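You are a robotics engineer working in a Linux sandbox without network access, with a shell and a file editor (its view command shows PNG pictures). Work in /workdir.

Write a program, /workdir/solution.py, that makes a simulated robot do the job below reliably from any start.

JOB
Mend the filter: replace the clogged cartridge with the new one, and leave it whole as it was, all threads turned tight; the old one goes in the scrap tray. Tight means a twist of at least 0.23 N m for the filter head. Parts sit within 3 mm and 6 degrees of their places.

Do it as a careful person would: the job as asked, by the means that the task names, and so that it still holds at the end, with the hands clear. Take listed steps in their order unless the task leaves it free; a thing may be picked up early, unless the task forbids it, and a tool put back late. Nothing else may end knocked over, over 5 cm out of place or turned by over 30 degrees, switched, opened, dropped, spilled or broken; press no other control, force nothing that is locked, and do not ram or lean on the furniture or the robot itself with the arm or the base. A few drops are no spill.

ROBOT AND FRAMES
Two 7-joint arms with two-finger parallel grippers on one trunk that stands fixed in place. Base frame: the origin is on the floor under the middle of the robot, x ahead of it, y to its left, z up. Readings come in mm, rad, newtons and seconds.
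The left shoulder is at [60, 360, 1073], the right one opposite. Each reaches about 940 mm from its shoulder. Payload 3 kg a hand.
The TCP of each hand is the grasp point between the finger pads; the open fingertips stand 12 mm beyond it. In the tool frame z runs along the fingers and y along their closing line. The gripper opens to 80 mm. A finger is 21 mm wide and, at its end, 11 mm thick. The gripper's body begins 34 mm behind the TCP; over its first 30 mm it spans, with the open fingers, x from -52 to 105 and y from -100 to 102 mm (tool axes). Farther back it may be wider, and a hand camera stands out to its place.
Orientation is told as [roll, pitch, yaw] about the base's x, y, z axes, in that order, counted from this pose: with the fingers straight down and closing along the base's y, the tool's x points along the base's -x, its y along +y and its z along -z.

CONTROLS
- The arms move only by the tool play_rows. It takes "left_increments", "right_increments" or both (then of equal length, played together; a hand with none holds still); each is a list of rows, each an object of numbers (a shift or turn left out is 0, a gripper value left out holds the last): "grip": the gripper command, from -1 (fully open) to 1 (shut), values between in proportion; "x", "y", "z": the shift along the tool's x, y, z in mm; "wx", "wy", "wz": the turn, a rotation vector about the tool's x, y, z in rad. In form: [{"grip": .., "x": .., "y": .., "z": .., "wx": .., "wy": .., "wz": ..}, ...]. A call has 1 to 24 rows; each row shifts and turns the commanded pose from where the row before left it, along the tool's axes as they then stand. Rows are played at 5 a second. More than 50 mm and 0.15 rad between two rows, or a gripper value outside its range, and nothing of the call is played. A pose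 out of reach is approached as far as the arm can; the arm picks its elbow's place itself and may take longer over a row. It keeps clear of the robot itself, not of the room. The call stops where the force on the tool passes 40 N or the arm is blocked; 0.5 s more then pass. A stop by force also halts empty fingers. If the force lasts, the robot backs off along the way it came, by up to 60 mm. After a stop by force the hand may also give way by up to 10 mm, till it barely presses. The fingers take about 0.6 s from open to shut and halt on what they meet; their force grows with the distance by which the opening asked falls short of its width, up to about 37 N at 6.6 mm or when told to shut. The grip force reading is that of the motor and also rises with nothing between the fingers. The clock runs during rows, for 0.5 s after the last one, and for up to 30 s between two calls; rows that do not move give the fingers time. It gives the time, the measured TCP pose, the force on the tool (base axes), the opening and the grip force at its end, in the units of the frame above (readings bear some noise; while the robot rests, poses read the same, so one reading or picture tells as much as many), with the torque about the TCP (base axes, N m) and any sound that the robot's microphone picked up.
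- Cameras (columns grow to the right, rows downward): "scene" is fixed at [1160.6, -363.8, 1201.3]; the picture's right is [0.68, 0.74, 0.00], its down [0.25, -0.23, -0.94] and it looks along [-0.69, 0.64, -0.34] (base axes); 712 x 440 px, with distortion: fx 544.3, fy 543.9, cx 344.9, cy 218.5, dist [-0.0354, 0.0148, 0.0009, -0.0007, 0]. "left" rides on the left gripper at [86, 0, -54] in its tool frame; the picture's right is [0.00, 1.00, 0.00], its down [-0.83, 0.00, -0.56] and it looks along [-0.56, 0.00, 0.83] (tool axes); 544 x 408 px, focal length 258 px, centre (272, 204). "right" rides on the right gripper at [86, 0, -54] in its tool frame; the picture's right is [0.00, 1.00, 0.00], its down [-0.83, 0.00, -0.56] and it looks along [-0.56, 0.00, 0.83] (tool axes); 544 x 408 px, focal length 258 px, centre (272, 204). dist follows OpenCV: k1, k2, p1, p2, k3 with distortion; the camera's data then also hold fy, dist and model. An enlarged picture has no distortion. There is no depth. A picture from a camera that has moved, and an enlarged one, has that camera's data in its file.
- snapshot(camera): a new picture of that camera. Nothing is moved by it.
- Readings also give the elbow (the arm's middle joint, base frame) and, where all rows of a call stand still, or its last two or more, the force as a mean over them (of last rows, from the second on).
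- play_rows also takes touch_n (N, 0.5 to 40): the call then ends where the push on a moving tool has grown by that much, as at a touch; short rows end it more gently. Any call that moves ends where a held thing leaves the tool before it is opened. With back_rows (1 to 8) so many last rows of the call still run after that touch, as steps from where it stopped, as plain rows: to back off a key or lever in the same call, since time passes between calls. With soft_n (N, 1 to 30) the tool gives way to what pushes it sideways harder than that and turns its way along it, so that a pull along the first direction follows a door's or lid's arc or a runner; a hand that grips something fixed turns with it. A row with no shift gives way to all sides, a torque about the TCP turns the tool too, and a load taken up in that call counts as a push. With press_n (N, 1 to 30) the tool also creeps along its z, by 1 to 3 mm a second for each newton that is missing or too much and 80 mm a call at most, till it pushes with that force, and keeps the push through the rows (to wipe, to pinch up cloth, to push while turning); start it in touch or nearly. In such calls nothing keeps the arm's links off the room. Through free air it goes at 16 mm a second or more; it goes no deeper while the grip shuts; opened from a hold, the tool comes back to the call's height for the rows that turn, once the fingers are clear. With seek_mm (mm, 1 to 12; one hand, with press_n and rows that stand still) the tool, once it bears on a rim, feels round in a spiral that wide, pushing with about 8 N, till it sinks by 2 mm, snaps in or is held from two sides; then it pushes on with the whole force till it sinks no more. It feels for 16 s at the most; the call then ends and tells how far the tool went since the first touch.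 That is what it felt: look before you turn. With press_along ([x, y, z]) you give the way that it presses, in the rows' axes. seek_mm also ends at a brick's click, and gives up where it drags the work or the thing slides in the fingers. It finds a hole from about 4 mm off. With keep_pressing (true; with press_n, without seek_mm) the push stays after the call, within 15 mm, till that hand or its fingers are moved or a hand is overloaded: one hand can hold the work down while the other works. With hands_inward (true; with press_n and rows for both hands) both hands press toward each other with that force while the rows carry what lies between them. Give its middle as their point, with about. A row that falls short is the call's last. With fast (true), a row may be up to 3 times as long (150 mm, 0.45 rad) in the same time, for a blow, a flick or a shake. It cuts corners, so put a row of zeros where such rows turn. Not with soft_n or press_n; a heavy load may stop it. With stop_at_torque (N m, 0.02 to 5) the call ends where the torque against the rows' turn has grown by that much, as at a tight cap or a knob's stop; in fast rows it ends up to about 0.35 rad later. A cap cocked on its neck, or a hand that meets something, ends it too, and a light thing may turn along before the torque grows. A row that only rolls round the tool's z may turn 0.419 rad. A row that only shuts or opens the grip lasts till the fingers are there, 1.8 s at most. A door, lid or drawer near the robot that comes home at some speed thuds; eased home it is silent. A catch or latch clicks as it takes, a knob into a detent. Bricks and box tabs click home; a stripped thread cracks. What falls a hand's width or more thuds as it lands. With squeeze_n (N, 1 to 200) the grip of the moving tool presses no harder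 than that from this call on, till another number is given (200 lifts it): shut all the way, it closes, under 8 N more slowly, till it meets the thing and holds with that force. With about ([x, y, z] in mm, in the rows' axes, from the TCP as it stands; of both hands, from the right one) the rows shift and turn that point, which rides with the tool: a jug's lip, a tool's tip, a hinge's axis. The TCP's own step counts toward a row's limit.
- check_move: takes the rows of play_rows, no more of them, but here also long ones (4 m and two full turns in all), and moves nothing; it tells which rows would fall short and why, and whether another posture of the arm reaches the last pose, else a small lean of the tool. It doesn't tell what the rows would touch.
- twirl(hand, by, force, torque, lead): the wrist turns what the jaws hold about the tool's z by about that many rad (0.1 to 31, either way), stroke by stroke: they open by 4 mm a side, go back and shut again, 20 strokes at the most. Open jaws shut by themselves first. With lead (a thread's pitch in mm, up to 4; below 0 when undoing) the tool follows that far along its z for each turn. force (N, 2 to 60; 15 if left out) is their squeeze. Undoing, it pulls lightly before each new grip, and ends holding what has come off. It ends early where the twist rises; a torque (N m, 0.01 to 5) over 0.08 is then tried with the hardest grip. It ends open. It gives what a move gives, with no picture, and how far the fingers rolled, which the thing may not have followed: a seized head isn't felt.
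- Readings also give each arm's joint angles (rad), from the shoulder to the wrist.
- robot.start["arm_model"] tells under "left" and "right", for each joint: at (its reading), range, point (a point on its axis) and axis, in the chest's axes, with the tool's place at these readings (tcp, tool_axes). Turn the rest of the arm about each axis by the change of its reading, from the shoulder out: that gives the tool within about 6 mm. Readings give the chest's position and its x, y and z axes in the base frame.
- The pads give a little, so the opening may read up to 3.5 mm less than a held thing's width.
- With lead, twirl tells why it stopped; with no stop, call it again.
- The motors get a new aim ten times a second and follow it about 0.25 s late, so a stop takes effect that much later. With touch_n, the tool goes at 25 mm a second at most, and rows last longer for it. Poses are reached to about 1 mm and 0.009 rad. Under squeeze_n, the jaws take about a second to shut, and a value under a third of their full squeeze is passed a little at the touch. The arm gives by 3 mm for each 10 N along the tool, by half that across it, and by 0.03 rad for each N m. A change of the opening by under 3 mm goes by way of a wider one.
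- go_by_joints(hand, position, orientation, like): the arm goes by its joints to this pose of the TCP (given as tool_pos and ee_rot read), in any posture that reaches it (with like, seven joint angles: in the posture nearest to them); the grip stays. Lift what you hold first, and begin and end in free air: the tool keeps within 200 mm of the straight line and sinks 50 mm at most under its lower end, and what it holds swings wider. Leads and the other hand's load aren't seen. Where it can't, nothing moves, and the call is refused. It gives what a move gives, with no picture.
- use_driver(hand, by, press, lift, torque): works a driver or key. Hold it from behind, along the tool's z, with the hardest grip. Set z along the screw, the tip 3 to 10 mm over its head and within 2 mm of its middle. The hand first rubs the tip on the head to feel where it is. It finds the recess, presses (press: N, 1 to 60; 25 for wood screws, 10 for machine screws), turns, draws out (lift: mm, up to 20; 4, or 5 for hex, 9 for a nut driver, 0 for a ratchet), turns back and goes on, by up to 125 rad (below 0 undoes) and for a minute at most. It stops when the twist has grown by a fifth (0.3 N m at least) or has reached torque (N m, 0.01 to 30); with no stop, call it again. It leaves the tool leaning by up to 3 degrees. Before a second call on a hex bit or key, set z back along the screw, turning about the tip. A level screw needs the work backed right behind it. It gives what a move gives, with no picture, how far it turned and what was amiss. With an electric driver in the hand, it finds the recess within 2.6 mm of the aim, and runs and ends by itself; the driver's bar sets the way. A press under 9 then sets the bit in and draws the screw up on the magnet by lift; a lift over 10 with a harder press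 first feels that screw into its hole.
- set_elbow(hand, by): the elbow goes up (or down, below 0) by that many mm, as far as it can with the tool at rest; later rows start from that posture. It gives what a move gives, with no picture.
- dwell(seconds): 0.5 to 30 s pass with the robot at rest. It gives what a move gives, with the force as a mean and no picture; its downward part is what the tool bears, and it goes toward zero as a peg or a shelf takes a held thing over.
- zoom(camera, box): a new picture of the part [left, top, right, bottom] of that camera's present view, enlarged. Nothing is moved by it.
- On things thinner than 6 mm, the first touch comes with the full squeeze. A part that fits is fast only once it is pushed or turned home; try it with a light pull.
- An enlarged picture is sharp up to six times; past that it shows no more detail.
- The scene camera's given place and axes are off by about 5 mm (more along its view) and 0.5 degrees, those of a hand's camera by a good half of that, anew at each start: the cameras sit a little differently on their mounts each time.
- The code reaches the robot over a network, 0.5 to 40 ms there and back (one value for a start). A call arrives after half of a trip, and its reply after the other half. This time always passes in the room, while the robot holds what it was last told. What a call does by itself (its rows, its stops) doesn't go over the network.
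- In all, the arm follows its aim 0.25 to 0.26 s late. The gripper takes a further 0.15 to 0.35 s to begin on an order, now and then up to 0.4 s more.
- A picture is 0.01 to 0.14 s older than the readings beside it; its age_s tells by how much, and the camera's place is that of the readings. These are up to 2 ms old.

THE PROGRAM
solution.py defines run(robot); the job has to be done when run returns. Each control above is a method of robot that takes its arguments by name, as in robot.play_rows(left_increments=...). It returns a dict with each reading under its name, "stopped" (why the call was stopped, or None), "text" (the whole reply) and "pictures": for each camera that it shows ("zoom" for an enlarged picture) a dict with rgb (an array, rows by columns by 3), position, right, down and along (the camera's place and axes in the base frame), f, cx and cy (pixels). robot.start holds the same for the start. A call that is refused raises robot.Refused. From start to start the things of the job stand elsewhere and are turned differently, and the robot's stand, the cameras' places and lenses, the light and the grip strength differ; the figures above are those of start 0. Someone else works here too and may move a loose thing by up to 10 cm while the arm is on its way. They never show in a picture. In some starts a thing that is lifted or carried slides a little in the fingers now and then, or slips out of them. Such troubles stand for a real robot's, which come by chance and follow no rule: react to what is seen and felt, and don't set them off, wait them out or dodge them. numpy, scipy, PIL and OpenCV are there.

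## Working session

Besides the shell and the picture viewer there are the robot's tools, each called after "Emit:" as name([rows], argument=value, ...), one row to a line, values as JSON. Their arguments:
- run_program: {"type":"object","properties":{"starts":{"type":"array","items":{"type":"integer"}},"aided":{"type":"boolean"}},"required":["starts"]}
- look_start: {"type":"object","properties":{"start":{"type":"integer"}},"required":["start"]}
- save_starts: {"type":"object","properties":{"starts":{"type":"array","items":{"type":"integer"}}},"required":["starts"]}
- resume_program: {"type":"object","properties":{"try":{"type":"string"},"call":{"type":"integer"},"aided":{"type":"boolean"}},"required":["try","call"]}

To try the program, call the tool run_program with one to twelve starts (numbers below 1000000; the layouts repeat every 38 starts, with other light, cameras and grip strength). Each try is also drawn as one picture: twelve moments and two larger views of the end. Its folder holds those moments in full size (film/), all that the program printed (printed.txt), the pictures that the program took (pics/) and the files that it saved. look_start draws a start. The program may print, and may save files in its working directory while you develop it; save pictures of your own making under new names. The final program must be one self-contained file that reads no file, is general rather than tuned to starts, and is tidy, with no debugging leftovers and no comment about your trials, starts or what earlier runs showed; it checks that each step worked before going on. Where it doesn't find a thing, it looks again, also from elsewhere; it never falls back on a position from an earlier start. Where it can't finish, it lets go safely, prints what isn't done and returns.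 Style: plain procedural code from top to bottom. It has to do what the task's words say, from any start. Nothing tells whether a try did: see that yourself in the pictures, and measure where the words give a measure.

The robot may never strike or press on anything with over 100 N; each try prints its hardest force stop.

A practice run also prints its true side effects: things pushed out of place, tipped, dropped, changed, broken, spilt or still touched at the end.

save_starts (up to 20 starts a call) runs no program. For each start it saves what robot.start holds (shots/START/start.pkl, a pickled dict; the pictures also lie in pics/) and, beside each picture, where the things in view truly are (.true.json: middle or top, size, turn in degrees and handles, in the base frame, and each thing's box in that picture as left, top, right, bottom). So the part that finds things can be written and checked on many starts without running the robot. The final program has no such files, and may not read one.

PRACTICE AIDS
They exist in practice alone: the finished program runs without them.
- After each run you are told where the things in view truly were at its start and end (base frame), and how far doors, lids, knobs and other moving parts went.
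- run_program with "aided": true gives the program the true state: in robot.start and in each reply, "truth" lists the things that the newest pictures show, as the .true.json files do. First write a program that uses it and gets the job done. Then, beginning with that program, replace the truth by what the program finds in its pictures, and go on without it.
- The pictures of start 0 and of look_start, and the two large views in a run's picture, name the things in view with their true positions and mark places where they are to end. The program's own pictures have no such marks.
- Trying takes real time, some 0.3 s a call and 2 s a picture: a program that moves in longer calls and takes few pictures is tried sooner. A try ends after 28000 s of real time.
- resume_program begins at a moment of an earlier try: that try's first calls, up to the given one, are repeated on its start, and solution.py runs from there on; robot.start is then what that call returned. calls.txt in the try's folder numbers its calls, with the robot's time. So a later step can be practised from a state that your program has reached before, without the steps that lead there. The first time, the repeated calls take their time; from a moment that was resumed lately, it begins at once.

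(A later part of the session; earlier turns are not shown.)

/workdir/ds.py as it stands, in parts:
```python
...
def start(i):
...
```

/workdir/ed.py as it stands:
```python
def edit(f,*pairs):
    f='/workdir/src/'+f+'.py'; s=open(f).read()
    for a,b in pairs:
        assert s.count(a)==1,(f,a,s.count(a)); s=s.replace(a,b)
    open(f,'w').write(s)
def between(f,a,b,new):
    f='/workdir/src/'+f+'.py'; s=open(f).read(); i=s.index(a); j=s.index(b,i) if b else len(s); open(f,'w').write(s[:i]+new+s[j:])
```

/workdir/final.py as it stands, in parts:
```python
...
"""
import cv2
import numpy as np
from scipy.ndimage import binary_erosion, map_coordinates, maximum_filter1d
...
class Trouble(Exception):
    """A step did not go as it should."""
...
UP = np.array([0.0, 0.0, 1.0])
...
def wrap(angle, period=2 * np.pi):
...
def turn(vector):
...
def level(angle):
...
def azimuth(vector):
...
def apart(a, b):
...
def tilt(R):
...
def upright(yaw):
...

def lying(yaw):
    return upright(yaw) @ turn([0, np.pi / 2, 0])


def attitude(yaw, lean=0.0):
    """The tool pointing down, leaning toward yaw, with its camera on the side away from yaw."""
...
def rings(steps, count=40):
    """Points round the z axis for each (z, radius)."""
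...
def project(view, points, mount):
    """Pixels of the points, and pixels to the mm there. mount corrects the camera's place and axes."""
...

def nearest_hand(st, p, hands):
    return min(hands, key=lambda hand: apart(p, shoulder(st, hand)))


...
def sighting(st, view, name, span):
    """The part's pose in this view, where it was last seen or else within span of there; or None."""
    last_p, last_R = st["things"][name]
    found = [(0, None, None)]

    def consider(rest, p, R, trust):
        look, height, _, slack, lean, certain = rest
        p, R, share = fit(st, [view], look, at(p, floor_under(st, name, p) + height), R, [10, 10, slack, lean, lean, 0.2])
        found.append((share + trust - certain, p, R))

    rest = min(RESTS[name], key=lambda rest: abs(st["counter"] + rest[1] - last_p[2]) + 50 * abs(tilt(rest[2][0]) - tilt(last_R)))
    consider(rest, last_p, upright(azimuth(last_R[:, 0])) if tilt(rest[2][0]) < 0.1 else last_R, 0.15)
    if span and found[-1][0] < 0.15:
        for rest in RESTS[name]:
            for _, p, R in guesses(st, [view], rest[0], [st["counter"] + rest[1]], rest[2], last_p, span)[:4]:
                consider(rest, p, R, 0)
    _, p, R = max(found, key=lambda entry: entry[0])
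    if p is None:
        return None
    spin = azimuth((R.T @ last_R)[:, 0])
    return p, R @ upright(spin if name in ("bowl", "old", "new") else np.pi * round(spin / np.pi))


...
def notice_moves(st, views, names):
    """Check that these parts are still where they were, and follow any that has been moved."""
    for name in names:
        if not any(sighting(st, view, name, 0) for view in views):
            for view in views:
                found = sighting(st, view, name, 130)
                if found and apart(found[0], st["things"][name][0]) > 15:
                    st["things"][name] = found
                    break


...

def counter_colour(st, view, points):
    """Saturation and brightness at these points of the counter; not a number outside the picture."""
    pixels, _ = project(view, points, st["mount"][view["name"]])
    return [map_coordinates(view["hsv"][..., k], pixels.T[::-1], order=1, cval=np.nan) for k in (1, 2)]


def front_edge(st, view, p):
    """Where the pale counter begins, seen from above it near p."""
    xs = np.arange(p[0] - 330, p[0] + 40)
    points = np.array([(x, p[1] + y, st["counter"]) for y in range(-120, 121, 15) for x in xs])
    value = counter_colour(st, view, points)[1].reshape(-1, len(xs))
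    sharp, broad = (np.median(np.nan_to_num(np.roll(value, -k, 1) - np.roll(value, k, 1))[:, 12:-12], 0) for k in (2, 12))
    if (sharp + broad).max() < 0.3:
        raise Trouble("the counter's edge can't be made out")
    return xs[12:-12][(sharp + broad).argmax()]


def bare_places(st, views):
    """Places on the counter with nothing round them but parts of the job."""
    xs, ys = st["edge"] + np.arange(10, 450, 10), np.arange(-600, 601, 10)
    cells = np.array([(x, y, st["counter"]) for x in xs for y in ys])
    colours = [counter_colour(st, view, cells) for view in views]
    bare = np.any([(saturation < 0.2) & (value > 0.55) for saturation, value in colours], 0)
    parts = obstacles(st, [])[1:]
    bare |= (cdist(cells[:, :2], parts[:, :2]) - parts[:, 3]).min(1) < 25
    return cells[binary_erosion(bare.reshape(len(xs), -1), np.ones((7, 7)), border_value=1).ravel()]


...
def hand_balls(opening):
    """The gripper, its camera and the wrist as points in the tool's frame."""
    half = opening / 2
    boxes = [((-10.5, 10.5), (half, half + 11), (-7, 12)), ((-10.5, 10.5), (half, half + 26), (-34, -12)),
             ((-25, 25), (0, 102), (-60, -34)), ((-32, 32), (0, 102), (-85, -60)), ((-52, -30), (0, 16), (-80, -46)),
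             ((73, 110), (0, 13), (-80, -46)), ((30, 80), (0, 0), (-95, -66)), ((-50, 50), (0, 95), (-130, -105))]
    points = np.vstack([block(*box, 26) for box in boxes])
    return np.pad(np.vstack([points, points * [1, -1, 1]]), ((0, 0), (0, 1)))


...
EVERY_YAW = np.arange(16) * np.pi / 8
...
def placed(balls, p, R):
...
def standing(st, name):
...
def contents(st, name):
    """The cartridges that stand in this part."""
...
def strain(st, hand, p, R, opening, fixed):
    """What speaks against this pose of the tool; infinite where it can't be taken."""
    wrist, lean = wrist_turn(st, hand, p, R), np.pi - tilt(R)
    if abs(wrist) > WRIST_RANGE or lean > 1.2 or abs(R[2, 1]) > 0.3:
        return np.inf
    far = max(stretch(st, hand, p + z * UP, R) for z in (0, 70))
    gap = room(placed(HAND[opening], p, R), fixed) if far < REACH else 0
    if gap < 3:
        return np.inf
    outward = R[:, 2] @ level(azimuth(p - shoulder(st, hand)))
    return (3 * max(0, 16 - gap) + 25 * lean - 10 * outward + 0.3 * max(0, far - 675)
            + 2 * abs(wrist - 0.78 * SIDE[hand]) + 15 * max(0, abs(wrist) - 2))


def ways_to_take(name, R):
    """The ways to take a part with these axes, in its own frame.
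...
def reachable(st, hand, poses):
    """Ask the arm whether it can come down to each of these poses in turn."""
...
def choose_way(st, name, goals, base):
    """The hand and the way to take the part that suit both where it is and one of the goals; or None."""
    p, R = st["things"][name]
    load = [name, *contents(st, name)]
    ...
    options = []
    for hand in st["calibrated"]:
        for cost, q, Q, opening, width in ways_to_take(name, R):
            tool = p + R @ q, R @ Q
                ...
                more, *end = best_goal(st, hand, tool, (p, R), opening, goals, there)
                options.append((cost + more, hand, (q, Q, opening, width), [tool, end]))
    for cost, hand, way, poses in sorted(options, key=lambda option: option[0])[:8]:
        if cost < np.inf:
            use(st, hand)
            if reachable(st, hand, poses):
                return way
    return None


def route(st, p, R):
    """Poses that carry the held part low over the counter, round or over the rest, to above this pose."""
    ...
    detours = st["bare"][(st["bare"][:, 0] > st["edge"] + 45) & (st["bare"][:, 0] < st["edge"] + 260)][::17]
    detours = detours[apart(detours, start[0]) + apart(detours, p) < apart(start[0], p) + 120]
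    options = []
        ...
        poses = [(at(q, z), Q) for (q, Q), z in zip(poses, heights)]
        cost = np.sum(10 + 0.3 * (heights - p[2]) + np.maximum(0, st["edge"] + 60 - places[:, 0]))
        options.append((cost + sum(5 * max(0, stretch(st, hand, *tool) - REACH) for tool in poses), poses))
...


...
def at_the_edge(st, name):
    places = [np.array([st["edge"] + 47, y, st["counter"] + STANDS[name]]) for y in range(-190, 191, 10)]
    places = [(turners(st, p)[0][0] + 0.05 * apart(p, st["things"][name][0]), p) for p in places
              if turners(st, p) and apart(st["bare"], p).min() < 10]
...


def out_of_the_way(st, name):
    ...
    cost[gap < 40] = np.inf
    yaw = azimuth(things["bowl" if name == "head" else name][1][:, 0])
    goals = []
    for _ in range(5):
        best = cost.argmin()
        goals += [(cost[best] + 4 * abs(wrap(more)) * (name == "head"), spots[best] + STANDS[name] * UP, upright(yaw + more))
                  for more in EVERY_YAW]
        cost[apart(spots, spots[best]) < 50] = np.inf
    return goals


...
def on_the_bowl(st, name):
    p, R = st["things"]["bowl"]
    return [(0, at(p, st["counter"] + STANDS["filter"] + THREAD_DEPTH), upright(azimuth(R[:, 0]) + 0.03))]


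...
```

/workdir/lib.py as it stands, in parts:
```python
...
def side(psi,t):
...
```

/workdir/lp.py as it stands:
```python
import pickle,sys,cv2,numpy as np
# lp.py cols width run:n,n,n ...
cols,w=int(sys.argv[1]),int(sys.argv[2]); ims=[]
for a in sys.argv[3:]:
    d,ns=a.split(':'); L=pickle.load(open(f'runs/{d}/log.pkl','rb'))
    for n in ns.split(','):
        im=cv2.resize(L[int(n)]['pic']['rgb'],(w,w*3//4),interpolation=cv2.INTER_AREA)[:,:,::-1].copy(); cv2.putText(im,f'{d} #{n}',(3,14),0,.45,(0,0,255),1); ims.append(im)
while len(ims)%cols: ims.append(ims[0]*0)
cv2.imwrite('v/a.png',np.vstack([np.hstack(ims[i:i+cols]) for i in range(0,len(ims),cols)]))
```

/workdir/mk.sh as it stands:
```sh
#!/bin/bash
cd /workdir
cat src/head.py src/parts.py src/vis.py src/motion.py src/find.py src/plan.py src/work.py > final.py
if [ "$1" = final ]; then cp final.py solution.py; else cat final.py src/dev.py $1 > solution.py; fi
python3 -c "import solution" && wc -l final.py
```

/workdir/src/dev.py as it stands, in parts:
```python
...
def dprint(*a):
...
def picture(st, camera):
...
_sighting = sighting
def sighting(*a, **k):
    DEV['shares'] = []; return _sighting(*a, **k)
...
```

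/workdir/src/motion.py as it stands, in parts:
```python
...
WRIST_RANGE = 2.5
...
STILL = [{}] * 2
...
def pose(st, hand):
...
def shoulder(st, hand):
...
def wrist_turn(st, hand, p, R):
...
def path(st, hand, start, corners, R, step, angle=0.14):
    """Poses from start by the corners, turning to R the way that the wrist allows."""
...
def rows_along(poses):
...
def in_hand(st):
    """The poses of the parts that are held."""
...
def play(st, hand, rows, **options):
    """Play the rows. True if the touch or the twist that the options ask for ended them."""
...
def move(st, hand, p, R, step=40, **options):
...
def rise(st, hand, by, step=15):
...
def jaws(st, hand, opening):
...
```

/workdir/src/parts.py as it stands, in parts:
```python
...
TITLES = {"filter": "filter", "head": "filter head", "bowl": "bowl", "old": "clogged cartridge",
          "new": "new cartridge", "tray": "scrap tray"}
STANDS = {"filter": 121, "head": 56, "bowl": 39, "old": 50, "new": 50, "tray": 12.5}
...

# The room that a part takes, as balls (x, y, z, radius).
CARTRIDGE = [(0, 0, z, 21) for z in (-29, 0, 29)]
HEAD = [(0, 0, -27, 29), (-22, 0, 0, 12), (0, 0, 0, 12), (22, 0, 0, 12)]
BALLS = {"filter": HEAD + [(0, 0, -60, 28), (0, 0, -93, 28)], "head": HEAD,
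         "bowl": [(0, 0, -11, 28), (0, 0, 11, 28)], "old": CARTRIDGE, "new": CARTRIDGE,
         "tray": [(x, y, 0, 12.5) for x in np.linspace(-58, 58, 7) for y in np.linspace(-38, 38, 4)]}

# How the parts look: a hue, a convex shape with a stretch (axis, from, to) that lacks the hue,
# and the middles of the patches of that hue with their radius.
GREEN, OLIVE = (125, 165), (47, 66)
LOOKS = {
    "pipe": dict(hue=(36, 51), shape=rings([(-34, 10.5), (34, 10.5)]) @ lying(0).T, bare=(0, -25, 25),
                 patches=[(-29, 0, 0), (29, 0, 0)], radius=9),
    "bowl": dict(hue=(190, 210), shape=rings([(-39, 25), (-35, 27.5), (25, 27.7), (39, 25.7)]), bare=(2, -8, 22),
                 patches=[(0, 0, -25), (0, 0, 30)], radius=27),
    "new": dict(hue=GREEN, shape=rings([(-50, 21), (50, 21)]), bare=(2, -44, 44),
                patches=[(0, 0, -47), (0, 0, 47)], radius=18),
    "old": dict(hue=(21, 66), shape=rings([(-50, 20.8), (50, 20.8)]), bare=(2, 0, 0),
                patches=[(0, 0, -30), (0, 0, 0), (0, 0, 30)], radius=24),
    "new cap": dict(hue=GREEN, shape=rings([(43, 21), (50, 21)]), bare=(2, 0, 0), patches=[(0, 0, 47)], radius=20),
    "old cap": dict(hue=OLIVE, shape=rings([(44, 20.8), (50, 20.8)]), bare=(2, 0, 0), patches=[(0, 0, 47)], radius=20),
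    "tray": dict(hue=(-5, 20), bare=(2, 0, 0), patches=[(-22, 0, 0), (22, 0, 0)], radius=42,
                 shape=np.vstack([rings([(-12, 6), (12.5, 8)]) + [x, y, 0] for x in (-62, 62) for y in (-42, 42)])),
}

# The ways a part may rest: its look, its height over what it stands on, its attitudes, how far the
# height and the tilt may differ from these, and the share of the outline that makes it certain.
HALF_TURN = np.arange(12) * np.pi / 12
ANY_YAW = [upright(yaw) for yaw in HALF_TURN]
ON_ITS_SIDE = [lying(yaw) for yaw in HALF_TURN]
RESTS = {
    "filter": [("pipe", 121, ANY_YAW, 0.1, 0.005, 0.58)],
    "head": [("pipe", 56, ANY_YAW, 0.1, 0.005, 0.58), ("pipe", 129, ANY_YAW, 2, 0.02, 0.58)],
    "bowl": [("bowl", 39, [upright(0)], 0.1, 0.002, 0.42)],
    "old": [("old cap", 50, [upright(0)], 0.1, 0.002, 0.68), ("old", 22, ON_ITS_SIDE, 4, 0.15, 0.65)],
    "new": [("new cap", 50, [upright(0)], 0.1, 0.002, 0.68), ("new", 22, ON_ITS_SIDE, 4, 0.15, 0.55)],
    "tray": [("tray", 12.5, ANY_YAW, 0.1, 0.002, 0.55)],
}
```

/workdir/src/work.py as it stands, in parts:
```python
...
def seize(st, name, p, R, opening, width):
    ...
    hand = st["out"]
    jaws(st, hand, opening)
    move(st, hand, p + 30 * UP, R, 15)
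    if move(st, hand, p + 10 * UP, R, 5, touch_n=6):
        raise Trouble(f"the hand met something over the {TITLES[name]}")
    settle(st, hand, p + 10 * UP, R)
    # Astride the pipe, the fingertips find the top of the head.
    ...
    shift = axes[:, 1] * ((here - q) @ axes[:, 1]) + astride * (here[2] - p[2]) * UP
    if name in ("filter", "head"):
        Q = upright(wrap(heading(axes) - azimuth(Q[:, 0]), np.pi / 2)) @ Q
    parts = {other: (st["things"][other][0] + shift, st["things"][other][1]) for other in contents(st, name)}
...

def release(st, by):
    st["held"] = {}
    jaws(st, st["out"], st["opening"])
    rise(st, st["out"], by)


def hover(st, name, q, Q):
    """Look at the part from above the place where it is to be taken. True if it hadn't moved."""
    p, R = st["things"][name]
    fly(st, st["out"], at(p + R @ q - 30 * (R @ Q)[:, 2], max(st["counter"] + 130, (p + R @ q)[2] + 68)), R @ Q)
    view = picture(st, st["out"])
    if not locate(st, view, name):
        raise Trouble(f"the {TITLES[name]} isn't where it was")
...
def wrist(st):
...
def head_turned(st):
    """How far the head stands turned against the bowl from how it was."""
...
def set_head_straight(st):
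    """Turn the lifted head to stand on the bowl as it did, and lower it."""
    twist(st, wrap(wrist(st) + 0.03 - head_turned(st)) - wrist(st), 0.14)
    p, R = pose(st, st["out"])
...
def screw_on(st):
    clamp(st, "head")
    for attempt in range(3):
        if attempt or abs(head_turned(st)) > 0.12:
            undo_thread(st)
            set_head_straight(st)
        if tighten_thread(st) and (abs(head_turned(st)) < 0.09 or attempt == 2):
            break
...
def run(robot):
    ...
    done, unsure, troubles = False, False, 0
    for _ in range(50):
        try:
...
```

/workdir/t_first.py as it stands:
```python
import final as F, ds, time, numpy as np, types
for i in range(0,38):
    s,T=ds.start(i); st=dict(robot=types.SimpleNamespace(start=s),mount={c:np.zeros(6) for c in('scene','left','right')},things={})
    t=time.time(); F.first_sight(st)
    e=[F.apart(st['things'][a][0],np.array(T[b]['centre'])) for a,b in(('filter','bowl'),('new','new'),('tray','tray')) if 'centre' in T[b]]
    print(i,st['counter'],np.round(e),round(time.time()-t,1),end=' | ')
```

```bash
cd /workdir && python3 - <<'E'
from ed import *
edit('head',('''def lying(yaw):
    return upright(yaw) @ turn([0, np.pi / 2, 0])
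''','''def lying(yaw, roll=0.0, tipped=np.pi / 2):
    """Axes tipped over toward yaw, with x level but for the roll."""
    return upright(yaw) @ turn([0, tipped, 0]) @ upright(np.pi / 2 + roll)
'''))
between('parts','# The room that a part takes',None,'''# The room that a part takes, as balls (x, y, z, radius).
CARTRIDGE = [(0, 0, z, 21) for z in (-29, 0, 29)]
HEAD = [(0, 0, -27, 29), (-22, 0, 0, 12), (0, 0, 0, 12), (22, 0, 0, 12)]
TRAY = ([(x, y, 8.5, 4) for x in np.linspace(-67, 67, 12) for y in np.linspace(-47, 47, 9) if abs(x) > 66 or abs(y) > 46]
        + [(x, 0, -48, 40) for x in (-25, 25)])
BALLS = {"filter": HEAD + [(0, 0, -60, 28), (0, 0, -93, 28)], "head": HEAD,
         "bowl": [(0, 0, -11, 28), (0, 0, 11, 28)], "old": CARTRIDGE, "new": CARTRIDGE, "tray": TRAY}

# How the parts look: a hue, a convex shape with a stretch (axis, from, to) that lacks the hue,
# and the middles of the patches of that hue with their radius.
BLUE, GREEN, OLIVE = (190, 210), (125, 165), (47, 66)
LOOKS = {
    "pipe": dict(hue=(36, 51), shape=rings([(-34, 10.5), (34, 10.5)])[:, ::-1], bare=(0, -25, 25),
                 patches=[(-29, 0, 0), (29, 0, 0)], radius=9),
    "bowl": dict(hue=BLUE, shape=rings([(-39, 25), (-35, 27.5), (25, 27.7), (39, 25.7)]), bare=(2, -8, 22),
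                 patches=[(0, 0, -25), (0, 0, 30)], radius=27),
    "shut bowl": dict(hue=BLUE, shape=rings([(-121, 25), (-117, 27.5), (-56, 27.7)]), bare=(2, -90, -60),
                      patches=[(0, 0, -105)], radius=24),
    "new": dict(hue=GREEN, shape=rings([(-50, 21), (50, 21)]), bare=(2, -44, 44),
                patches=[(0, 0, -47), (0, 0, 47)], radius=18),
    "old": dict(hue=(21, 66), shape=rings([(-50, 20.8), (50, 20.8)]), bare=(2, 0, 0),
                patches=[(0, 0, -30), (0, 0, 0), (0, 0, 30)], radius=24),
    "new cap": dict(hue=GREEN, shape=rings([(43, 21), (50, 21)]), bare=(2, 0, 0), patches=[(0, 0, 47)], radius=20),
    "old cap": dict(hue=OLIVE, shape=rings([(44, 20.8), (50, 20.8)]), bare=(2, 0, 0), patches=[(0, 0, 47)], radius=20),
    "tray": dict(hue=(-5, 20), bare=(2, 0, 0), patches=[(-22, 0, 0), (22, 0, 0)], radius=42,
                 shape=np.vstack([rings([(-12, 6), (12.5, 8)]) + [x, y, 0] for x in (-62, 62) for y in (-42, 42)])),
}

# The ways a part may rest: its look, its height over what it stands on, its attitudes, how far the
# height and the tilt may differ from these, and the share of the outline that makes it certain.
HALF_TURN = np.arange(12) * np.pi / 12
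ANY_YAW = [upright(yaw) for yaw in HALF_TURN]
ON_ITS_SIDE = [lying(yaw) for yaw in HALF_TURN]
ROLLED = [lying(yaw, roll) for yaw in HALF_TURN for roll in (0, -0.55, 0.55)]
ON_ITS_PIPE = [lying(yaw, 0, 2.32) for yaw in HALF_TURN]
EITHER_WAY = [lying(yaw + flip) for yaw in HALF_TURN for flip in (0, np.pi)]
RESTS = {
    "filter": [("pipe", 121, ANY_YAW, 0.1, 0.005, 0.58), ("pipe", 29, ROLLED, 3, 0.15, 0.6)],
    "head": [("pipe", 56, ANY_YAW, 0.1, 0.005, 0.58), ("pipe", 129, ANY_YAW, 2, 0.02, 0.58),
             ("pipe", 29, ROLLED, 1, 0.15, 0.62), ("pipe", 12, ON_ITS_PIPE, 1, 0.02, 0.6)],
    "bowl": [("bowl", 39, [upright(0)], 0.1, 0.002, 0.42), ("bowl", 28, EITHER_WAY, 2, 0.1, 0.55)],
    "old": [("old cap", 50, [upright(0)], 0.1, 0.002, 0.68), ("old", 22, ON_ITS_SIDE, 4, 0.15, 0.65)],
    "new": [("new cap", 50, [upright(0)], 0.1, 0.002, 0.68), ("new", 22, ON_ITS_SIDE, 4, 0.15, 0.55)],
    "tray": [("tray", 12.5, ANY_YAW, 0.1, 0.002, 0.55)],
}

# How a fallen part is taken: where along its axis, with what lean toward its foot, and its width there.
FALLEN = {"filter": (-62, 0.2, 55), "head": (-33, 0.44, 58), "bowl": (20, 0.2, 55)}
''')
edit('find',('''    _, p, R = max(found, key=lambda entry: entry[0])
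    if p is None:
        return None
''','''    _, p, R = max(found, key=lambda entry: entry[0])
    if p is None:
        return None
    if name in ("filter", "head") and tilt(R) > 1:
        return p, body_side(st, view, name, p, R)
'''),
('''def sighting(''','''def body_side(st, view, name, p, R):
    """The axes of a fallen part whose pipe lies so: its body is on the side where the counter isn't seen."""
    across = level(azimuth(R[:, 0]) + np.pi / 2)
    mirrored = (np.eye(3) - 2 * np.outer(across, across)) @ R @ np.diag([1, -1, 1])
    body = rings([(z, radius) for z in range(-20, -STANDS[name], -8) for radius in (10, 22)], 12)

    def contrast(R):
        saturation, value = colours_at(st, view, p + body @ R.T)
        return np.nan_to_num(np.nanstd(value) + (name == "filter") * np.nanmean(saturation))

    return max(R, mirrored, key=contrast)


def sighting('''),
('''                if found and apart(found[0], st["things"][name][0]) > 15:
''','''                p = st["things"][name][0]
                if found and apart(found[0], p) > 15 and abs(found[0][2] - p[2]) < 6:
'''),
('''def counter_colour(st, view, points):
    """Saturation and brightness at these points of the counter; not a number outside the picture."""
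    pixels, _ = project(view, points, st["mount"][view["name"]])
    return [map_coordinates(view["hsv"][..., k], pixels.T[::-1], order=1, cval=np.nan) for k in (1, 2)]


''',''),
('''def nearest_hand(''','''def colours_at(st, view, points):
    """Saturation and brightness at these points; not a number outside the picture."""
    pixels, _ = project(view, points, st["mount"][view["name"]])
    return [map_coordinates(view["hsv"][..., k], pixels.T[::-1], order=1, cval=np.nan) for k in (1, 2)]


def nearest_hand('''),
('value = counter_colour(','value = colours_at('),('[counter_colour(','[colours_at('))
edit('plan',
('''    wrist, lean = wrist_turn(st, hand, p, R), np.pi - tilt(R)
    if abs(wrist) > WRIST_RANGE or lean > 1.2 or abs(R[2, 1]) > 0.3:
        return np.inf
''','''    wrist, lean = wrist_turn(st, hand, p, R), np.pi - tilt(R)
    outward = R[:, 2] @ level(azimuth(p - shoulder(st, hand)))
    if (abs(wrist) > (WRIST_RANGE if lean < 0.95 else 1.2) or lean > 1.5 or abs(R[2, 1]) > 0.3
            or outward > min(0.75, apart(p, shoulder(st, hand)) / 1000)):
        return np.inf
'''),
('''    outward = R[:, 2] @ level(azimuth(p - shoulder(st, hand)))
    return (3''','''    return (3'''),
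('''((30, 80), (0, 0), (-95, -66)), ((-50, 50), (0, 95), (-130, -105))]''','''((30, 80), (0, 0), (-95, -66)), ((-50, 50), (0, 95), (-130, -105)),
             ((-55, 55), (0, 50), (-260, -160))]'''),
('''    if name in ("filter", "head"):
        yaws = azimuth(R[:, 0])''','''    if name in FALLEN and tilt(R) > 0.35:
        z, lean, width = FALLEN[name]
        return [(0, z * UP + R.T @ (4 * UP), R.T @ attitude(azimuth(-R[:, 2]), lean), 80, width)]
    if name in ("filter", "head"):
        yaws = azimuth(R[:, 0])'''),
('''    p, R = st["things"][name]
    load = [name, *contents(st, name)]
    here =''','''    p, R = st["things"][name]
    load = [name, *contents(st, name)]
    ends = [R] if name in FALLEN or standing(st, name) else [R, R @ turn([np.pi, 0, 0])]
    here ='''),
('''    for hand in st["calibrated"]:
        for cost, q, Q, opening, width in ways_to_take(name, R):''','''    for hand, R in product(st["calibrated"], ends):
        for cost, q, Q, opening, width in ways_to_take(name, R):'''),
('''options.append((cost + more, hand, (q, Q, opening, width), [tool, end]))
    for cost, hand, way, poses in''','''options.append((cost + more, hand, R, (q, Q, opening, width), [tool, end]))
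    for cost, hand, R, way, poses in'''),
('''            if reachable(st, hand, poses):
''','''            if reachable(st, hand, poses):
                st["things"][name] = p, R
'''),
('< apart(start[0], p) + 120]','< apart(start[0], p) + 220]'),
('10 + 0.3 * (heights - p[2])','10 + (heights - heights.min())'),
('0.05 * apart(p, st["things"][name][0])','0.1 * apart(p, st["things"][name][0])'),
('''    yaw = azimuth(things["bowl" if name == "head" else name][1][:, 0])
    goals = []
    for _ in range(5):
        best = cost.argmin()
        goals += [(cost[best] + 4 * abs(wrap(more)) * (name == "head"), spots[best] + STANDS[name] * UP, upright(yaw + more))
                  for more in EVERY_YAW]
''','''    yaw = azimuth(things["bowl" if name == "head" else name][1][:, 0])
    # A head that lies on its pipe is first laid on its side.
    height, axes = (29, lying) if tilt(things[name][1]) > 2 else (STANDS[name], upright)
    goals = []
    for _ in range(5):
        best = cost.argmin()
        goals += [(cost[best] + 4 * abs(wrap(more)) * (name == "head"), spots[best] + height * UP, axes(yaw + more))
                  for more in EVERY_YAW]
'''),
('upright(azimuth(R[:, 0]) + 0.03))]','upright(azimuth(R[:, 0]) - 0.03))]'))
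edit('head',('import cv2\n','from itertools import product\n\nimport cv2\n'))
edit('work',
('''    jaws(st, hand, opening)
    move(st, hand, p + 30 * UP, R, 15)
    if move(st, hand, p + 10 * UP, R, 5, touch_n=6):
        raise Trouble(f"the hand met something over the {TITLES[name]}")
    settle''','''    if pose(st, hand)[0][2] > p[2] + 40:
        jaws(st, hand, opening)
        move(st, hand, p + 40 * UP, R, 15)
        if move(st, hand, p + 10 * UP, R, 5, touch_n=6):
            raise Trouble(f"the hand met something over the {TITLES[name]}")
    settle'''),
('''    jaws(st, st["out"], st["opening"])
    rise(st, st["out"], by)
''','''    jaws(st, st["out"], st["opening"])
    p, R = pose(st, st["out"])
    back = UP - R[:, 2]
    move(st, st["out"], p + by * back / back[2], R, 15)
'''),
('wrist(st) + 0.03 - head_turned(st)','wrist(st) - 0.03 - head_turned(st)'),
('''    for attempt in range(3):
        if attempt or abs(head_turned(st)) > 0.12:''','''    for attempt in range(3):
        if attempt or abs(head_turned(st)) > 0.15:'''),
('(abs(head_turned(st)) < 0.09 or attempt == 2)','(abs(head_turned(st)) < 0.14 or attempt)'),
)
E
cat > drop.py <<'E'

import random
_carry = carry
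DROPS = dict(n=0, per={}, rng=None)
def carry(st, p, R):
    name = next(iter(st['held']))
    rng = DROPS['rng'] = DROPS['rng'] or random.Random(int(1000 * st['home'][0][0]))
    k = DROPS['per'][name] = DROPS['per'].get(name, 0) + 1
    hand = st["out"]
    poses = [pose(st, hand)]
    for number, (q, Q) in enumerate(route(st, p, R)):
        poses += path(st, hand, poses[-1], [q], Q, 15 if number else 10)[1:]
        if number == 0:
            poses += poses[-1:]
    rows = rows_along(poses)
    clear = np.array([min(placed(BALLS[name], q + Q @ st['held'][name][0], Q @ st['held'][name][1]) @ [0, 0, 1, -1]) - st['counter'] for q, Q in poses[1:]])
    high = [i for i in range(len(rows)) if clear[i] > 30 and i > 2]
    if len(rows) > 6 and high and DROPS['n'] < MAXDROPS and rng.random() < CHANCE.get(name, 0) and tilt(st['things'][name][1]) < 0.3:
        i = rng.choice(high); DROPS['n'] += 1
        rows = rows[:i + 1]; rows[max(0, i - 1)]['grip'] = float(1 - st['opening'] / 40)
        held, st['held'] = st['held'], {}
        play(st, hand, rows + STILL)
        st['held'] = held; st['things'].update(in_hand(st)); st['held'] = {}
        jaws(st, hand, 0)
        dprint('DROP', name, 'row', i, 'of', len(poses), 'clear', round(clear[i]))
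        raise Trouble('dropped by the test')
    play(st, hand, rows + STILL)
def screw_on(st):
    raise SystemError('end of test')
E
cat > drop_a.py <<'E'
MAXDROPS = 5; CHANCE = dict(filter=1, head=0.7, old=0.7, new=0.7)
E
cat drop_a.py drop.py > x.py; ./mk.sh x.py; grep -n "troubles > 8" src/work.py; grep -n '"shut bowl"' src/*.py
```

```text
1279 final.py
415:        if done or troubles > 8:
src/parts.py:32:    "shut bowl": dict(hue=BLUE, shape=rings([(-121, 25), (-117, 27.5), (-56, 27.7)]), bare=(2, -90, -60),
```

```bash
cd /workdir && python3 - <<'E'
s=open('drop.py').read()
s=s.replace("    if len(rows) > 6 and high and","""    if name == 'filter' and k == 1 and CHANCE['filter']:
        a = rng.uniform(0, 2 * np.pi)
        rows = [{'z': -12}] * 2 + [{'wx': 0.1 * float(np.cos(a)), 'wy': 0.1 * float(np.sin(a))} for _ in range(6)] + [{'grip': -1}]
        held, st['held'] = st['held'], {}
        play(st, hand, rows + STILL); play(st, hand, [{'z': -30}, {'z': -30}] + STILL)
        jaws(st, hand, 0)
        dprint('DROP filter', a)
        raise Trouble('dropped by the test')
    if len(rows) > 6 and high and""")
open('drop.py','w').write(s)
from ed import *
edit('work',('troubles > 8','troubles > 14'),('for _ in range(50):','for _ in range(60):'))
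E
cat drop_a.py drop.py > x.py; ./mk.sh x.py; python3 t_first.py 2>&1 | tail -3
```

```text
1279 final.py
0 782.5 [9. 4. 7.] 1.8 | 1 772.5 [3. 6. 7.] 1.9 | 2 772.5 [ 9.  8. 21.] 1.8 | 3 772.5 [22.  6. 10.] 1.7 | 4 772.5 [ 6.  6. 15.] 1.7 | 5 772.5 [ 6.  4. 18.] 1.7 | 6 782.5 [ 4. 12. 11.] 1.7 | 7 782.5 [5. 1. 7.] 1.7 | 8 772.5 [ 8.  5. 10.] 1.7 | 9 772.5 [ 7. 10. 10.] 1.6 | 10 767.5 [3. 2. 7.] 1.7 | 11 782.5 [14. 10.  9.] 1.7 | 12 777.5 [ 4.  4. 48.] 1.7 | 13 772.5 [ 1.  7. 15.] 1.7 | 14 777.5 [ 3.  5. 10.] 1.7 | 15 782.5 [12.  4. 10.] 1.7 | 16 782.5 [18.  4.  7.] 1.7 | 17 772.5 [13.  8.  7.] 1.7 | 18 772.5 [26.  3. 18.] 1.6 | 19 777.5 [ 7.  5. 18.] 1.7 | 20 772.5 [ 5.  3. 35.] 1.8 | 21 767.5 [ 8.  0. 28.] 1.7 | 22 782.5 [10.  3.  9.] 1.8 | 23 782.5 [ 4.  8. 16.] 1.8 | 24 772.5 [ 3.  2. 15.] 1.8 | 25 772.5 [15.  6.  9.] 1.9 | 26 772.5 [ 5.  4. 16.] 1.7 | 27 782.5 [21.  1. 43.] 1.7 | 28 767.5 [ 3.  5. 27.] 1.7 | 29 787.5 [19.  5. 13.] 1.8 | 30 772.5 [19.  7. 18.] 2.3 | 31 782.5 [16.  2.  7.] 3.0 | 32 782.5 [4. 6. 8.] 4.7 | 33 787.5 [ 8.  9. 14.] 2.9 | 34 772.5 [10.  7. 27.] 2.5 | 35 772.5 [ 5.  3. 18.] 2.3 | 36 762.5 [10.  6.  3.] 1.9 | 37 772.5 [10.  3. 18.] 1.9 | 
```

Emit:
run_program(starts=[28,29,30,31], aided=true)

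```text
start 28: the program ran to its end; ended at 205 s after 170 calls; force stops 0; side effects: none; picture: runs/020_start28/film.png
truly, at the start (base frame, mm): filter bowl middle [785.0, 93.0, 819.0], turned -110.0 degrees; new cartridge middle [679.0, 135.0, 830.0], turned 87.0 degrees; filter head middle [785.0, 93.0, 879.0], turned -110.0 degrees; tray top [710.0, -65.0, 784.0], turned 0.0 degrees; scrap tray middle [710.0, -65.0, 792.0], turned 0.0 degrees
truly, at the end (base frame, mm): filter bowl middle [825.0, 128.0, 810.0], turned -136.0 degrees; new cartridge middle [679.0, 135.0, 830.0], turned 87.0 degrees; filter head middle [795.0, 76.0, 813.0], turned -136.0 degrees; tray top [710.0, -65.0, 784.0], turned 0.0 degrees
truly, parts that move: counter cupboard door turns from 0 (shut) to 105 (open) degrees: 0 at the start, 0 to 0 on the way, 0 at the end; right upper drawer slides from 0 (shut) to 410 (open) mm: 0 at the start, 0 to 0 on the way, 0 at the end
Looking again, since dropped by the test
Looking again, since there is no way to take the filter
Looking again, since there is no way to take the filter
Looking again, since there is no way to take the filter
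Looking again, since there is no way to take the filter
Looking again, since there is no way to take the filter
Looking again, since there is no way to take the filter
Looking again, since there is no way to take the filter
Looking again, since there is no way to take the filter
Looking again, since there is no way to take the filter
Looking again, since there is no way to take the filter
Looking again, since there is no way to take the filter
Looking again, since there is no way to take the filter
Looking again, since there is no way to take the filter
Looking again, since there is no way to take the filter
Not done: the cartridge is not replaced

start 29: the program ran to its end; ended at 231 s after 185 calls; force stops 0; side effects: none; picture: runs/020_start29/film.png
truly, at the start (base frame, mm): filter bowl middle [646.0, -1.0, 819.0], turned -65.0 degrees; new cartridge middle [557.0, 76.0, 830.0], turned 167.0 degrees; filter head middle [646.0, -1.0, 879.0], turned -65.0 degrees; tray top [630.0, -148.0, 784.0], turned -158.0 degrees; scrap tray middle [630.0, -148.0, 792.0], turned -158.0 degrees; lid middle [830.0, 250.0, 828.0], turned -90.0 degrees; body butter jar middle [830.0, 250.0, 805.0], turned -90.0 degrees; hairbrush middle [910.0, 129.0, 800.0], turned 172.0 degrees
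truly, at the end (base frame, mm): filter bowl middle [581.0, -77.0, 809.0], turned 106.0 degrees; new cartridge middle [557.0, 76.0, 830.0], turned 167.0 degrees; filter head middle [639.0, -60.0, 809.0], turned 106.0 degrees; tray top [630.0, -156.0, 784.0], turned -161.0 degrees
truly, parts that move: right upper drawer slides from 0 (shut) to 410 (open) mm: 0 at the start, 0 to 0 on the way, 0 at the end; counter cupboard door turns from 0 (shut) to 105 (open) degrees: 0 at the start, 0 to 0 on the way, 0 at the end
Looking again, since dropped by the test
Looking again, since the filter can't be put down from this hold
Looking again, since there is no way to take the filter
Looking again, since there is no way to take the filter
Looking again, since there is no way to take the filter
Looking again, since there is no way to take the filter
Looking again, since there is no way to take the filter
Looking again, since there is no way to take the filter
Looking again, since there is no way to take the filter
Looking again, since there is no way to take the filter
Looking again, since there is no way to take the filter
Looking again, since there is no way to take the filter
Looking again, since there is no way to take the filter
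Looking again, since there is no way to take the filter
Looking again, since there is no way to take the filter
Not done: the cartridge is not replaced

start 30: the program ran to its end; ended at 884 s after 495 calls; force stops 0; side effects: sf old on the floor; picture: runs/020_start30/film.png
truly, at the start (base frame, mm): filter bowl middle [761.0, 127.0, 819.0], turned -69.0 degrees; new cartridge middle [733.0, 237.0, 830.0], turned -102.0 degrees; filter head middle [761.0, 127.0, 879.0], turned -69.0 degrees; tray top [760.0, -65.0, 784.0], turned 0.0 degrees; scrap tray middle [760.0, -65.0, 792.0], turned 0.0 degrees
truly, at the end (base frame, mm): filter bowl middle [682.0, 80.0, 819.0], turned -69.0 degrees; new cartridge middle [733.0, 237.0, 830.0], turned -102.0 degrees; filter head middle [785.0, 141.0, 814.0], turned -25.0 degrees; tray top [760.0, -65.0, 784.0], turned 0.0 degrees
truly, parts that move: counter cupboard door turns from 0 (shut) to 105 (open) degrees: 0 at the start, 0 to 0 on the way, 0 at the end; right upper drawer slides from 0 (shut) to 410 (open) mm: 0 at the start, 0 to 0 on the way, 0 at the end
Looking again, since dropped by the test
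Looking again, since dropped by the test
Looking again, since there is no way to take the clogged cartridge
Looking again, since there is no way to take the clogged cartridge
Looking again, since there is no way to take the clogged cartridge
Looking again, since there is no way to take the clogged cartridge
Looking again, since there is no way to take the clogged cartridge
Looking again, since there is no way to take the clogged cartridge
Looking again, since there is no way to take the clogged cartridge
Looking again, since there is no way to take the clogged cartridge
Looking again, since there is no way to take the clogged cartridge
Looking again, since there is no way to take the clogged cartridge
Looking again, since there is no way to take the clogged cartridge
Looking again, since there is no way to take the clogged cartridge
Looking again, since there is no way to take the clogged cartridge
Not done: the filter is still open

start 31: the program ran to its end; ended at 246 s after 177 calls; force stops 0; side effects: none; picture: runs/020_start31/film.png
truly, at the start (base frame, mm): filter bowl middle [692.0, 124.0, 819.0], turned -137.0 degrees; new cartridge middle [638.0, 30.0, 830.0], turned -39.0 degrees; filter head middle [692.0, 124.0, 879.0], turned -137.0 degrees; tray top [660.0, -115.0, 784.0], turned 0.0 degrees; scrap tray middle [660.0, -115.0, 792.0], turned 0.0 degrees
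truly, at the end (base frame, mm): filter bowl middle [693.0, 203.0, 810.0], turned -93.0 degrees; new cartridge middle [638.0, 30.0, 830.0], turned -39.0 degrees; filter head middle [706.0, 144.0, 813.0], turned -93.0 degrees; tray top [660.0, -115.0, 784.0], turned 0.0 degrees
truly, parts that move: right upper drawer slides from 0 (shut) to 410 (open) mm: 0 at the start, 0 to 0 on the way, 0 at the end; counter cupboard door turns from 0 (shut) to 105 (open) degrees: 0 at the start, 0 to 0 on the way, 0 at the end
Looking again, since dropped by the test
Looking again, since there is no way to take the filter
Looking again, since there is no way to take the filter
Looking again, since there is no way to take the filter
Looking again, since there is no way to take the filter
Looking again, since there is no way to take the filter
Looking again, since there is no way to take the filter
Looking again, since there is no way to take the filter
Looking again, since there is no way to take the filter
Looking again, since there is no way to take the filter
Looking again, since there is no way to take the filter
Looking again, since there is no way to take the filter
Looking again, since there is no way to take the filter
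Looking again, since there is no way to take the filter
Looking again, since there is no way to take the filter
Not done: the cartridge is not replaced
```

```bash
cd /workdir && for s in 28 29 31; do echo == $s; sed -n '9,32p' runs/020_start$s/out.txt | cut -c1-230; done; echo == 30;  sed -n '9,75p' runs/020_start30/out.txt | cut -c1-230
```

```text
== 28
  53.2  shift filter at_the_edge
  58.8   locate #8 filter [785.2  91.6 900.8] err [ 0.2 -1.4 -0.2] dyaw -0.3 tilt 0/0 [0.85] 
  69.3   seize filter l [784.6  91.1 903.4] yaw -1.92 lean 0.00 w 23.9 dz 0.3 
  69.3   route to [631.6  59.4 903.1] n 13 z [16, 16, 16, 16, 17] 
  76.2   DROP filter 1.8774697804192155
  76.2   !! shift Trouble('dropped by the test')
  76.2  let_go 
  79.8  look_over 
  83.7   locate #11 tray [708.9 -64.6 792.3] err [-1.1  0.4  0.3] dyaw -0.2 tilt 0/0 [1.0] 
  85.8   locate #12 filter [802.4  45.9 808.8] err [ -5.9 -47.6  -2.8] dyaw -86.1 tilt 94/87 <<<< [0.21, 0.23, 0.25, 0.28, 0.29, 0.31, 0.34, 0.84, 0.33] 
  88.1   locate #13 new [679.  134.9 829.8] err [-0.  -0.1 -0.2] tilt 0/0 [1.0] 
  88.1  shift filter at_the_edge
  88.1   choose_way filter NONE 
  88.1   !! shift Trouble('there is no way to take the filter')
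  88.1  let_go 
  90.9  look_over 
  93.0   locate #14 tray [708.8 -64.4 792.3] err [-1.2  0.6  0.3] dyaw -0.2 tilt 0/0 [1.0] 
  94.9   locate #15 filter [803.1  51.5 809.6] err [ -3.6 -43.1  -3.5] dyaw -75.5 tilt 90/87 <<<< [0.86] 
  96.7   locate #16 new [679.  134.8 829.8] err [ 0.  -0.2 -0.2] tilt 0/0 [1.0] 
  96.7  shift filter at_the_edge
  96.7   choose_way filter NONE 
  96.7   !! shift Trouble('there is no way to take the filter')
  96.7  let_go 
  99.5  look_over 
== 29
  53.1  shift filter at_the_edge
  58.3   locate #8 filter [646.5  -0.5 900.8] err [ 0.5  0.5 -0.2] dyaw 0.5 tilt 0/0 [0.88] 
  69.7   seize filter l [645.6  -0.6 904.3] yaw -1.12 lean 0.00 w 23.9 dz 1.2 
  69.7   route to [531.5 -39.7 903.1] n 10 z [17, 17, 17, 17] 
  75.7   DROP filter 0.3539146225014277
  75.7   !! shift Trouble('dropped by the test')
  75.7  let_go 
  79.7  look_over 
  82.2   locate #11 tray [ 629.7 -156.1  792.3] err [-0.3 -0.1  0.3] dyaw -0.4 tilt 0/0 [0.75] 
  84.0   locate #12 filter [661.3 -59.1 809. ] err [ 0.8 -1.7  2.4] dyaw 4.1 tilt 96/90 [0.0, 0.15, 0.15, 0.16, 0.09, 0.79, 0.82, 0.8, 0.83] 
  86.5   locate #13 new [557.3  76.5 829.8] err [ 0.3  0.5 -0.2] tilt 0/0 [0.99] 
  86.5  shift filter at_the_edge
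  95.0   locate #14 filter [659.8 -57.5 807. ] err [-1.5  2.4 -0.1] dyaw -1.8 tilt 95/90 [0.8] 
 104.9   seize filter l [599.6 -70.2 816.2] yaw -2.89 lean 0.27 w 58.1 dz -0.1 
 104.9   !! shift Trouble("the filter can't be put down from this hold")
 104.9  let_go 
 111.8  look_over 
 116.3   locate #18 tray [ 629.3 -154.4  792.3] err [-0.7  1.6  0.3] dyaw -0.4 tilt 0/0 [0.98] 
 117.9   locate #19 filter [661.3 -52.7 809.6] err [1.4 1.6 4.6] dyaw 4.0 tilt 101/90 <<<< [0.81] 
 120.1   locate #20 new [557.2  76.4 829.8] err [ 0.2  0.4 -0.2] tilt 0/0 [1.0] 
 120.1  shift filter at_the_edge
 120.1   choose_way filter NONE 
 120.1   !! shift Trouble('there is no way to take the filter')
 120.1  let_go 
== 31
  51.1  shift filter at_the_edge
  56.2   locate #8 filter [692.4 124.6 900.9] err [ 0.4  0.6 -0.1] dyaw 0.1 tilt 0/0 [0.86] 
  66.6   seize filter l [692.6 125.3 903.3] yaw 0.76 lean 0.00 w 23.8 dz 0.1 
  66.6   route to [582.7 100.4 903.2] n 10 z [17, 17, 17, 17] 
  73.0   DROP filter 4.225534418029474
  73.0   !! shift Trouble('dropped by the test')
  73.0  let_go 
  76.8  look_over 
  80.9   locate #11 tray [ 660.  -113.3  792.4] err [0.  1.7 0.4] dyaw 0.2 tilt 0/0 [1.0] 
  83.4   locate #12 filter NOT FOUND [0.0, 0.2, 0.25, 0.26, 0.25, 0.31, 0.14, 0.47, 0.24] 
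  87.5   locate #13 filter NOT FOUND [0.3, 0.23, 0.29, 0.24, 0.27, 0.33, 0.13, 0.45, 0.38] 
  94.7   locate #14 filter [907.9 382.9 808.6] err [185.7 224.1  -4.2] dyaw 45.4 tilt 90/87 <<<< [0.0, 0.56, 0.56, 0.31, 0.4, 0.61, 0.66, 0.59, 0.55] 
 100.5   locate #15 new [638.8  30.6 829.9] err [ 0.8  0.6 -0.1] tilt 0/0 [1.0] 
 100.5  shift filter at_the_edge
 100.5   choose_way filter NONE 
 100.5   !! shift Trouble('there is no way to take the filter')
 100.5  let_go 
 103.3  look_over 
 105.0   locate #16 tray [ 659.7 -112.8  792.4] err [-0.3  2.2  0.4] dyaw 0.2 tilt 0/0 [1.0] 
 108.9   locate #17 filter NOT FOUND [0.4, 0.16, 0.07, 0.32, 0.27, 0.38, 0.4, 0.39, 0.37] 
 113.1   locate #18 filter [1112.8  225.6  900.9] err [406.8  81.6  65.9] dyaw 13.9 tilt 0/87 <<<< [0.13, 0.56, 0.73, 0.34, 0.56, 0.42, 0.56, 0.39, 0.43] 
 117.2   locate #19 new [638.6  30.6 829.9] err [ 0.6  0.6 -0.1] tilt 0/0 [1.0] 
 117.2  shift filter at_the_edge
 117.2   choose_way filter NONE 
== 30
  52.7  shift filter at_the_edge
  57.7   locate #8 filter [759.8 127.1 900.9] err [-1.3  0.1 -0.1] dyaw -0.5 tilt 0/0 [0.86] 
  66.8   seize filter l [760.4 127.7 903.6] yaw -1.21 lean 0.00 w 23.8 dz 0.4 
  66.8   route to [682.1  80.3 903.2] n 8 z [17, 17, 17] 
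  70.8   DROP filter 0.7390387627261303
  70.8   !! shift Trouble('dropped by the test')
  70.8  let_go 
  73.9  look_over 
  77.0   locate #11 tray [758.4 -62.8 792.4] err [-1.6  2.2  0.4] dyaw -0.3 tilt 0/0 [0.95] 
  79.0   locate #12 filter [726.1 141.4 900.9] err [-0.9  0.4 -0.1] dyaw -1.0 tilt 0/0 [0.0, 0.74, 0.75, 0.49, 0.24, 0.73, 0.29, 0.41, 0.23] 
  81.3   locate #13 new [732.4 236.8 829.9] err [-0.6 -0.2 -0.1] tilt 0/0 [1.0] 
  81.3  shift filter at_the_edge
  85.5   locate #14 filter [726.3 140.7 900.9] err [-0.7 -0.3 -0.1] dyaw 0.1 tilt 0/0 [0.87] 
  96.3   seize filter l [726.8 141.3 903.6] yaw -1.23 lean 0.00 w 24.0 dz 0.4 
  96.3   route to [682.1  80.4 903.2] n 7 z [17, 17, 17] 
  99.7   slide #17 filter [682.4  79.5 917.5] err [-0.5  0.6  0.5] dyaw -0.2 tilt 0/0 True True [ 0.1  0.1 -0.2] [-0.1 -0.3  0. ] 
 104.1   release l [682.4  80.5 903.6] yaw -1.23 lean 0.01 w 24.0 ['filter [682.5  80.1 901.3]']
 108.3   locate #18 filter [681.5  79.8 900.9] err [-1.5 -0.2 -0.1] dyaw -0.2 tilt 0/0 [0.86] 
 123.5  calibrate right counter 779.9 mount [-0.5  2.8  3.9] [-0.1 -0.1 -0. ] [682.6  79.2 900.9] err [-0.4 -0.8 -0.1] dyaw 0.3 tilt 0/0 [0.76, 0.76] [4s]
 123.5  clamp filter
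 145.8   locate #22 filter [681.7  79.7 900.9] err [-1.3 -0.3 -0.1] dyaw -0.4 tilt 0/0 [0.86] 
 159.4   locate #24 filter [681.6  79.1 900.9] err [-0.4  0.1 -0.1] dyaw -0.6 tilt 0/0 [0.81] 
 168.6  clamp r [678.1  79.4 823.4] yaw -0.00 lean 1.43 w 54.7 elbows 466 
 168.6  undo_thread 
 285.0  undo_thread l [681.1  79.3 928.9] yaw 0.36 lean 0.00 w 23.8 turned 91 
 291.2  route to [784.6 140.3 838.2] n 10 z [119, 119, 92, 17] 
 296.5  slide #26 head [785.7 141.3 852.8] err [-0.3  0.3 -0.2] dyaw -0.3 tilt 0/1 True True [-0.2 -1.1  0.1] [-0.   0.5 -0.1] 
 301.2  release l [784.6 141.2 838.2] yaw -0.44 lean 0.00 w 23.8 ['head [785.3 140.9 835.9]']
 305.1  locate #27 head [784.4 141.5 835.9] err [-0.6  0.5 -0.1] dyaw -0.5 tilt 0/0 [0.82] 
 305.1  shift old in_the_tray
 322.0   locate #28 old [682.2  79.5 834.9] err [-0.8 -0.5 -0.1] tilt 0/0 [1.0] 
 332.1   seize old r [682.4  80.3 874.6] yaw 0.39 lean 0.01 w 41.1 dz 0.7 
 332.1   route to [758.7 -62.5 873.6] n 13 z [89, 89, 36, 36, 36] 
 337.8   DROP old row 11 of 26 clear 93
 337.8   !! shift Trouble('dropped by the test')
 337.8  let_go 
 341.6   SOUND ['heard: thud']
 341.6  look_over 
 348.6   locate #31 head [784.7 142.3 835.9] err [-0.3  1.3 -0.1] dyaw -0.4 tilt 0/0 [0.89] 
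 355.6   locate #32 tray [758.4 -67.6 792.4] err [-1.6 -2.6  0.4] dyaw -0.1 tilt 0/0 [0.93] 
 362.2   locate #33 new [732.1 236.7 829.9] err [-0.9 -0.3 -0.1] tilt 0/0 [1.0] 
 364.4   locate #34 bowl [681.1  80.2 818.9] err [-0.9  0.2 -0.1] tilt 0/0 [0.89] 
 365.7   locate #35 old NOT FOUND [0.0, 0.04, 0.0, 0.13, 0.12] 
 369.4   locate #36 old NOT FOUND [0.0] 
 375.7   locate #37 old NOT FOUND [0.0, 0.19, 0.1, 0.07, 0.09, 0.14] 
 382.6   locate #38 old [1168.8  131.7  829.9] err [1604.8 -993.3  808.9] tilt 0/90 <<<< [0.0, 0.86, 0.38, 0.09, 0.68, 0.68, 0.68, 0.49] 
 382.6  shift old in_the_tray
 382.6   choose_way old NONE 
 382.6   choose_way old NONE 
 382.6   !! shift Trouble('there is no way to take the clogged cartridge')
 382.6  let_go 
 386.3  look_over 
 392.9   locate #39 head [784.7 142.  835.9] err [-0.3  1.  -0.1] dyaw -0.9 tilt 0/0 [0.88] 
 399.9   locate #40 tray [758.2 -67.6 792.4] err [-1.8 -2.6  0.4] dyaw -0.0 tilt 0/0 [0.96] 
 406.5   locate #41 new [732.5 236.8 829.9] err [-0.5 -0.2 -0.1] tilt 0/0 [1.0] 
 408.6   locate #42 bowl [681.3  80.5 818.9] err [-0.7  0.5 -0.1] tilt 0/0 [0.89] 
 410.8   locate #43 old NOT FOUND [0.0, 0.58, 0.31, 0.51, 0.51, 0.53, 0.34] 
 414.6   locate #44 old NOT FOUND [0.0] 
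 420.9   locate #45 old NOT FOUND [0.0, 0.56, 0.55, 0.56, 0.54] 
 428.0   locate #46 old [1167.5  131.3  829.9] err [1603.5 -993.7  808.9] tilt 0/90 <<<< [0.83] 
 428.0  shift old in_the_tray
 428.0   choose_way old NONE 
 428.0   choose_way old NONE 
 428.0   !! shift Trouble('there is no way to take the clogged cartridge')
 428.0  let_go 
 430.8  look_over 
 437.5   locate #47 head [784.9 142.3 835.9] err [-0.1  1.3 -0.1] dyaw -0.5 tilt 0/0 [0.89] 
```

```bash
cd /workdir && python3 lp.py 3 520 020_start28:12,15 020_start29:12,14 020_start31:12,13,14,17,18
```

```text
(no output)
```

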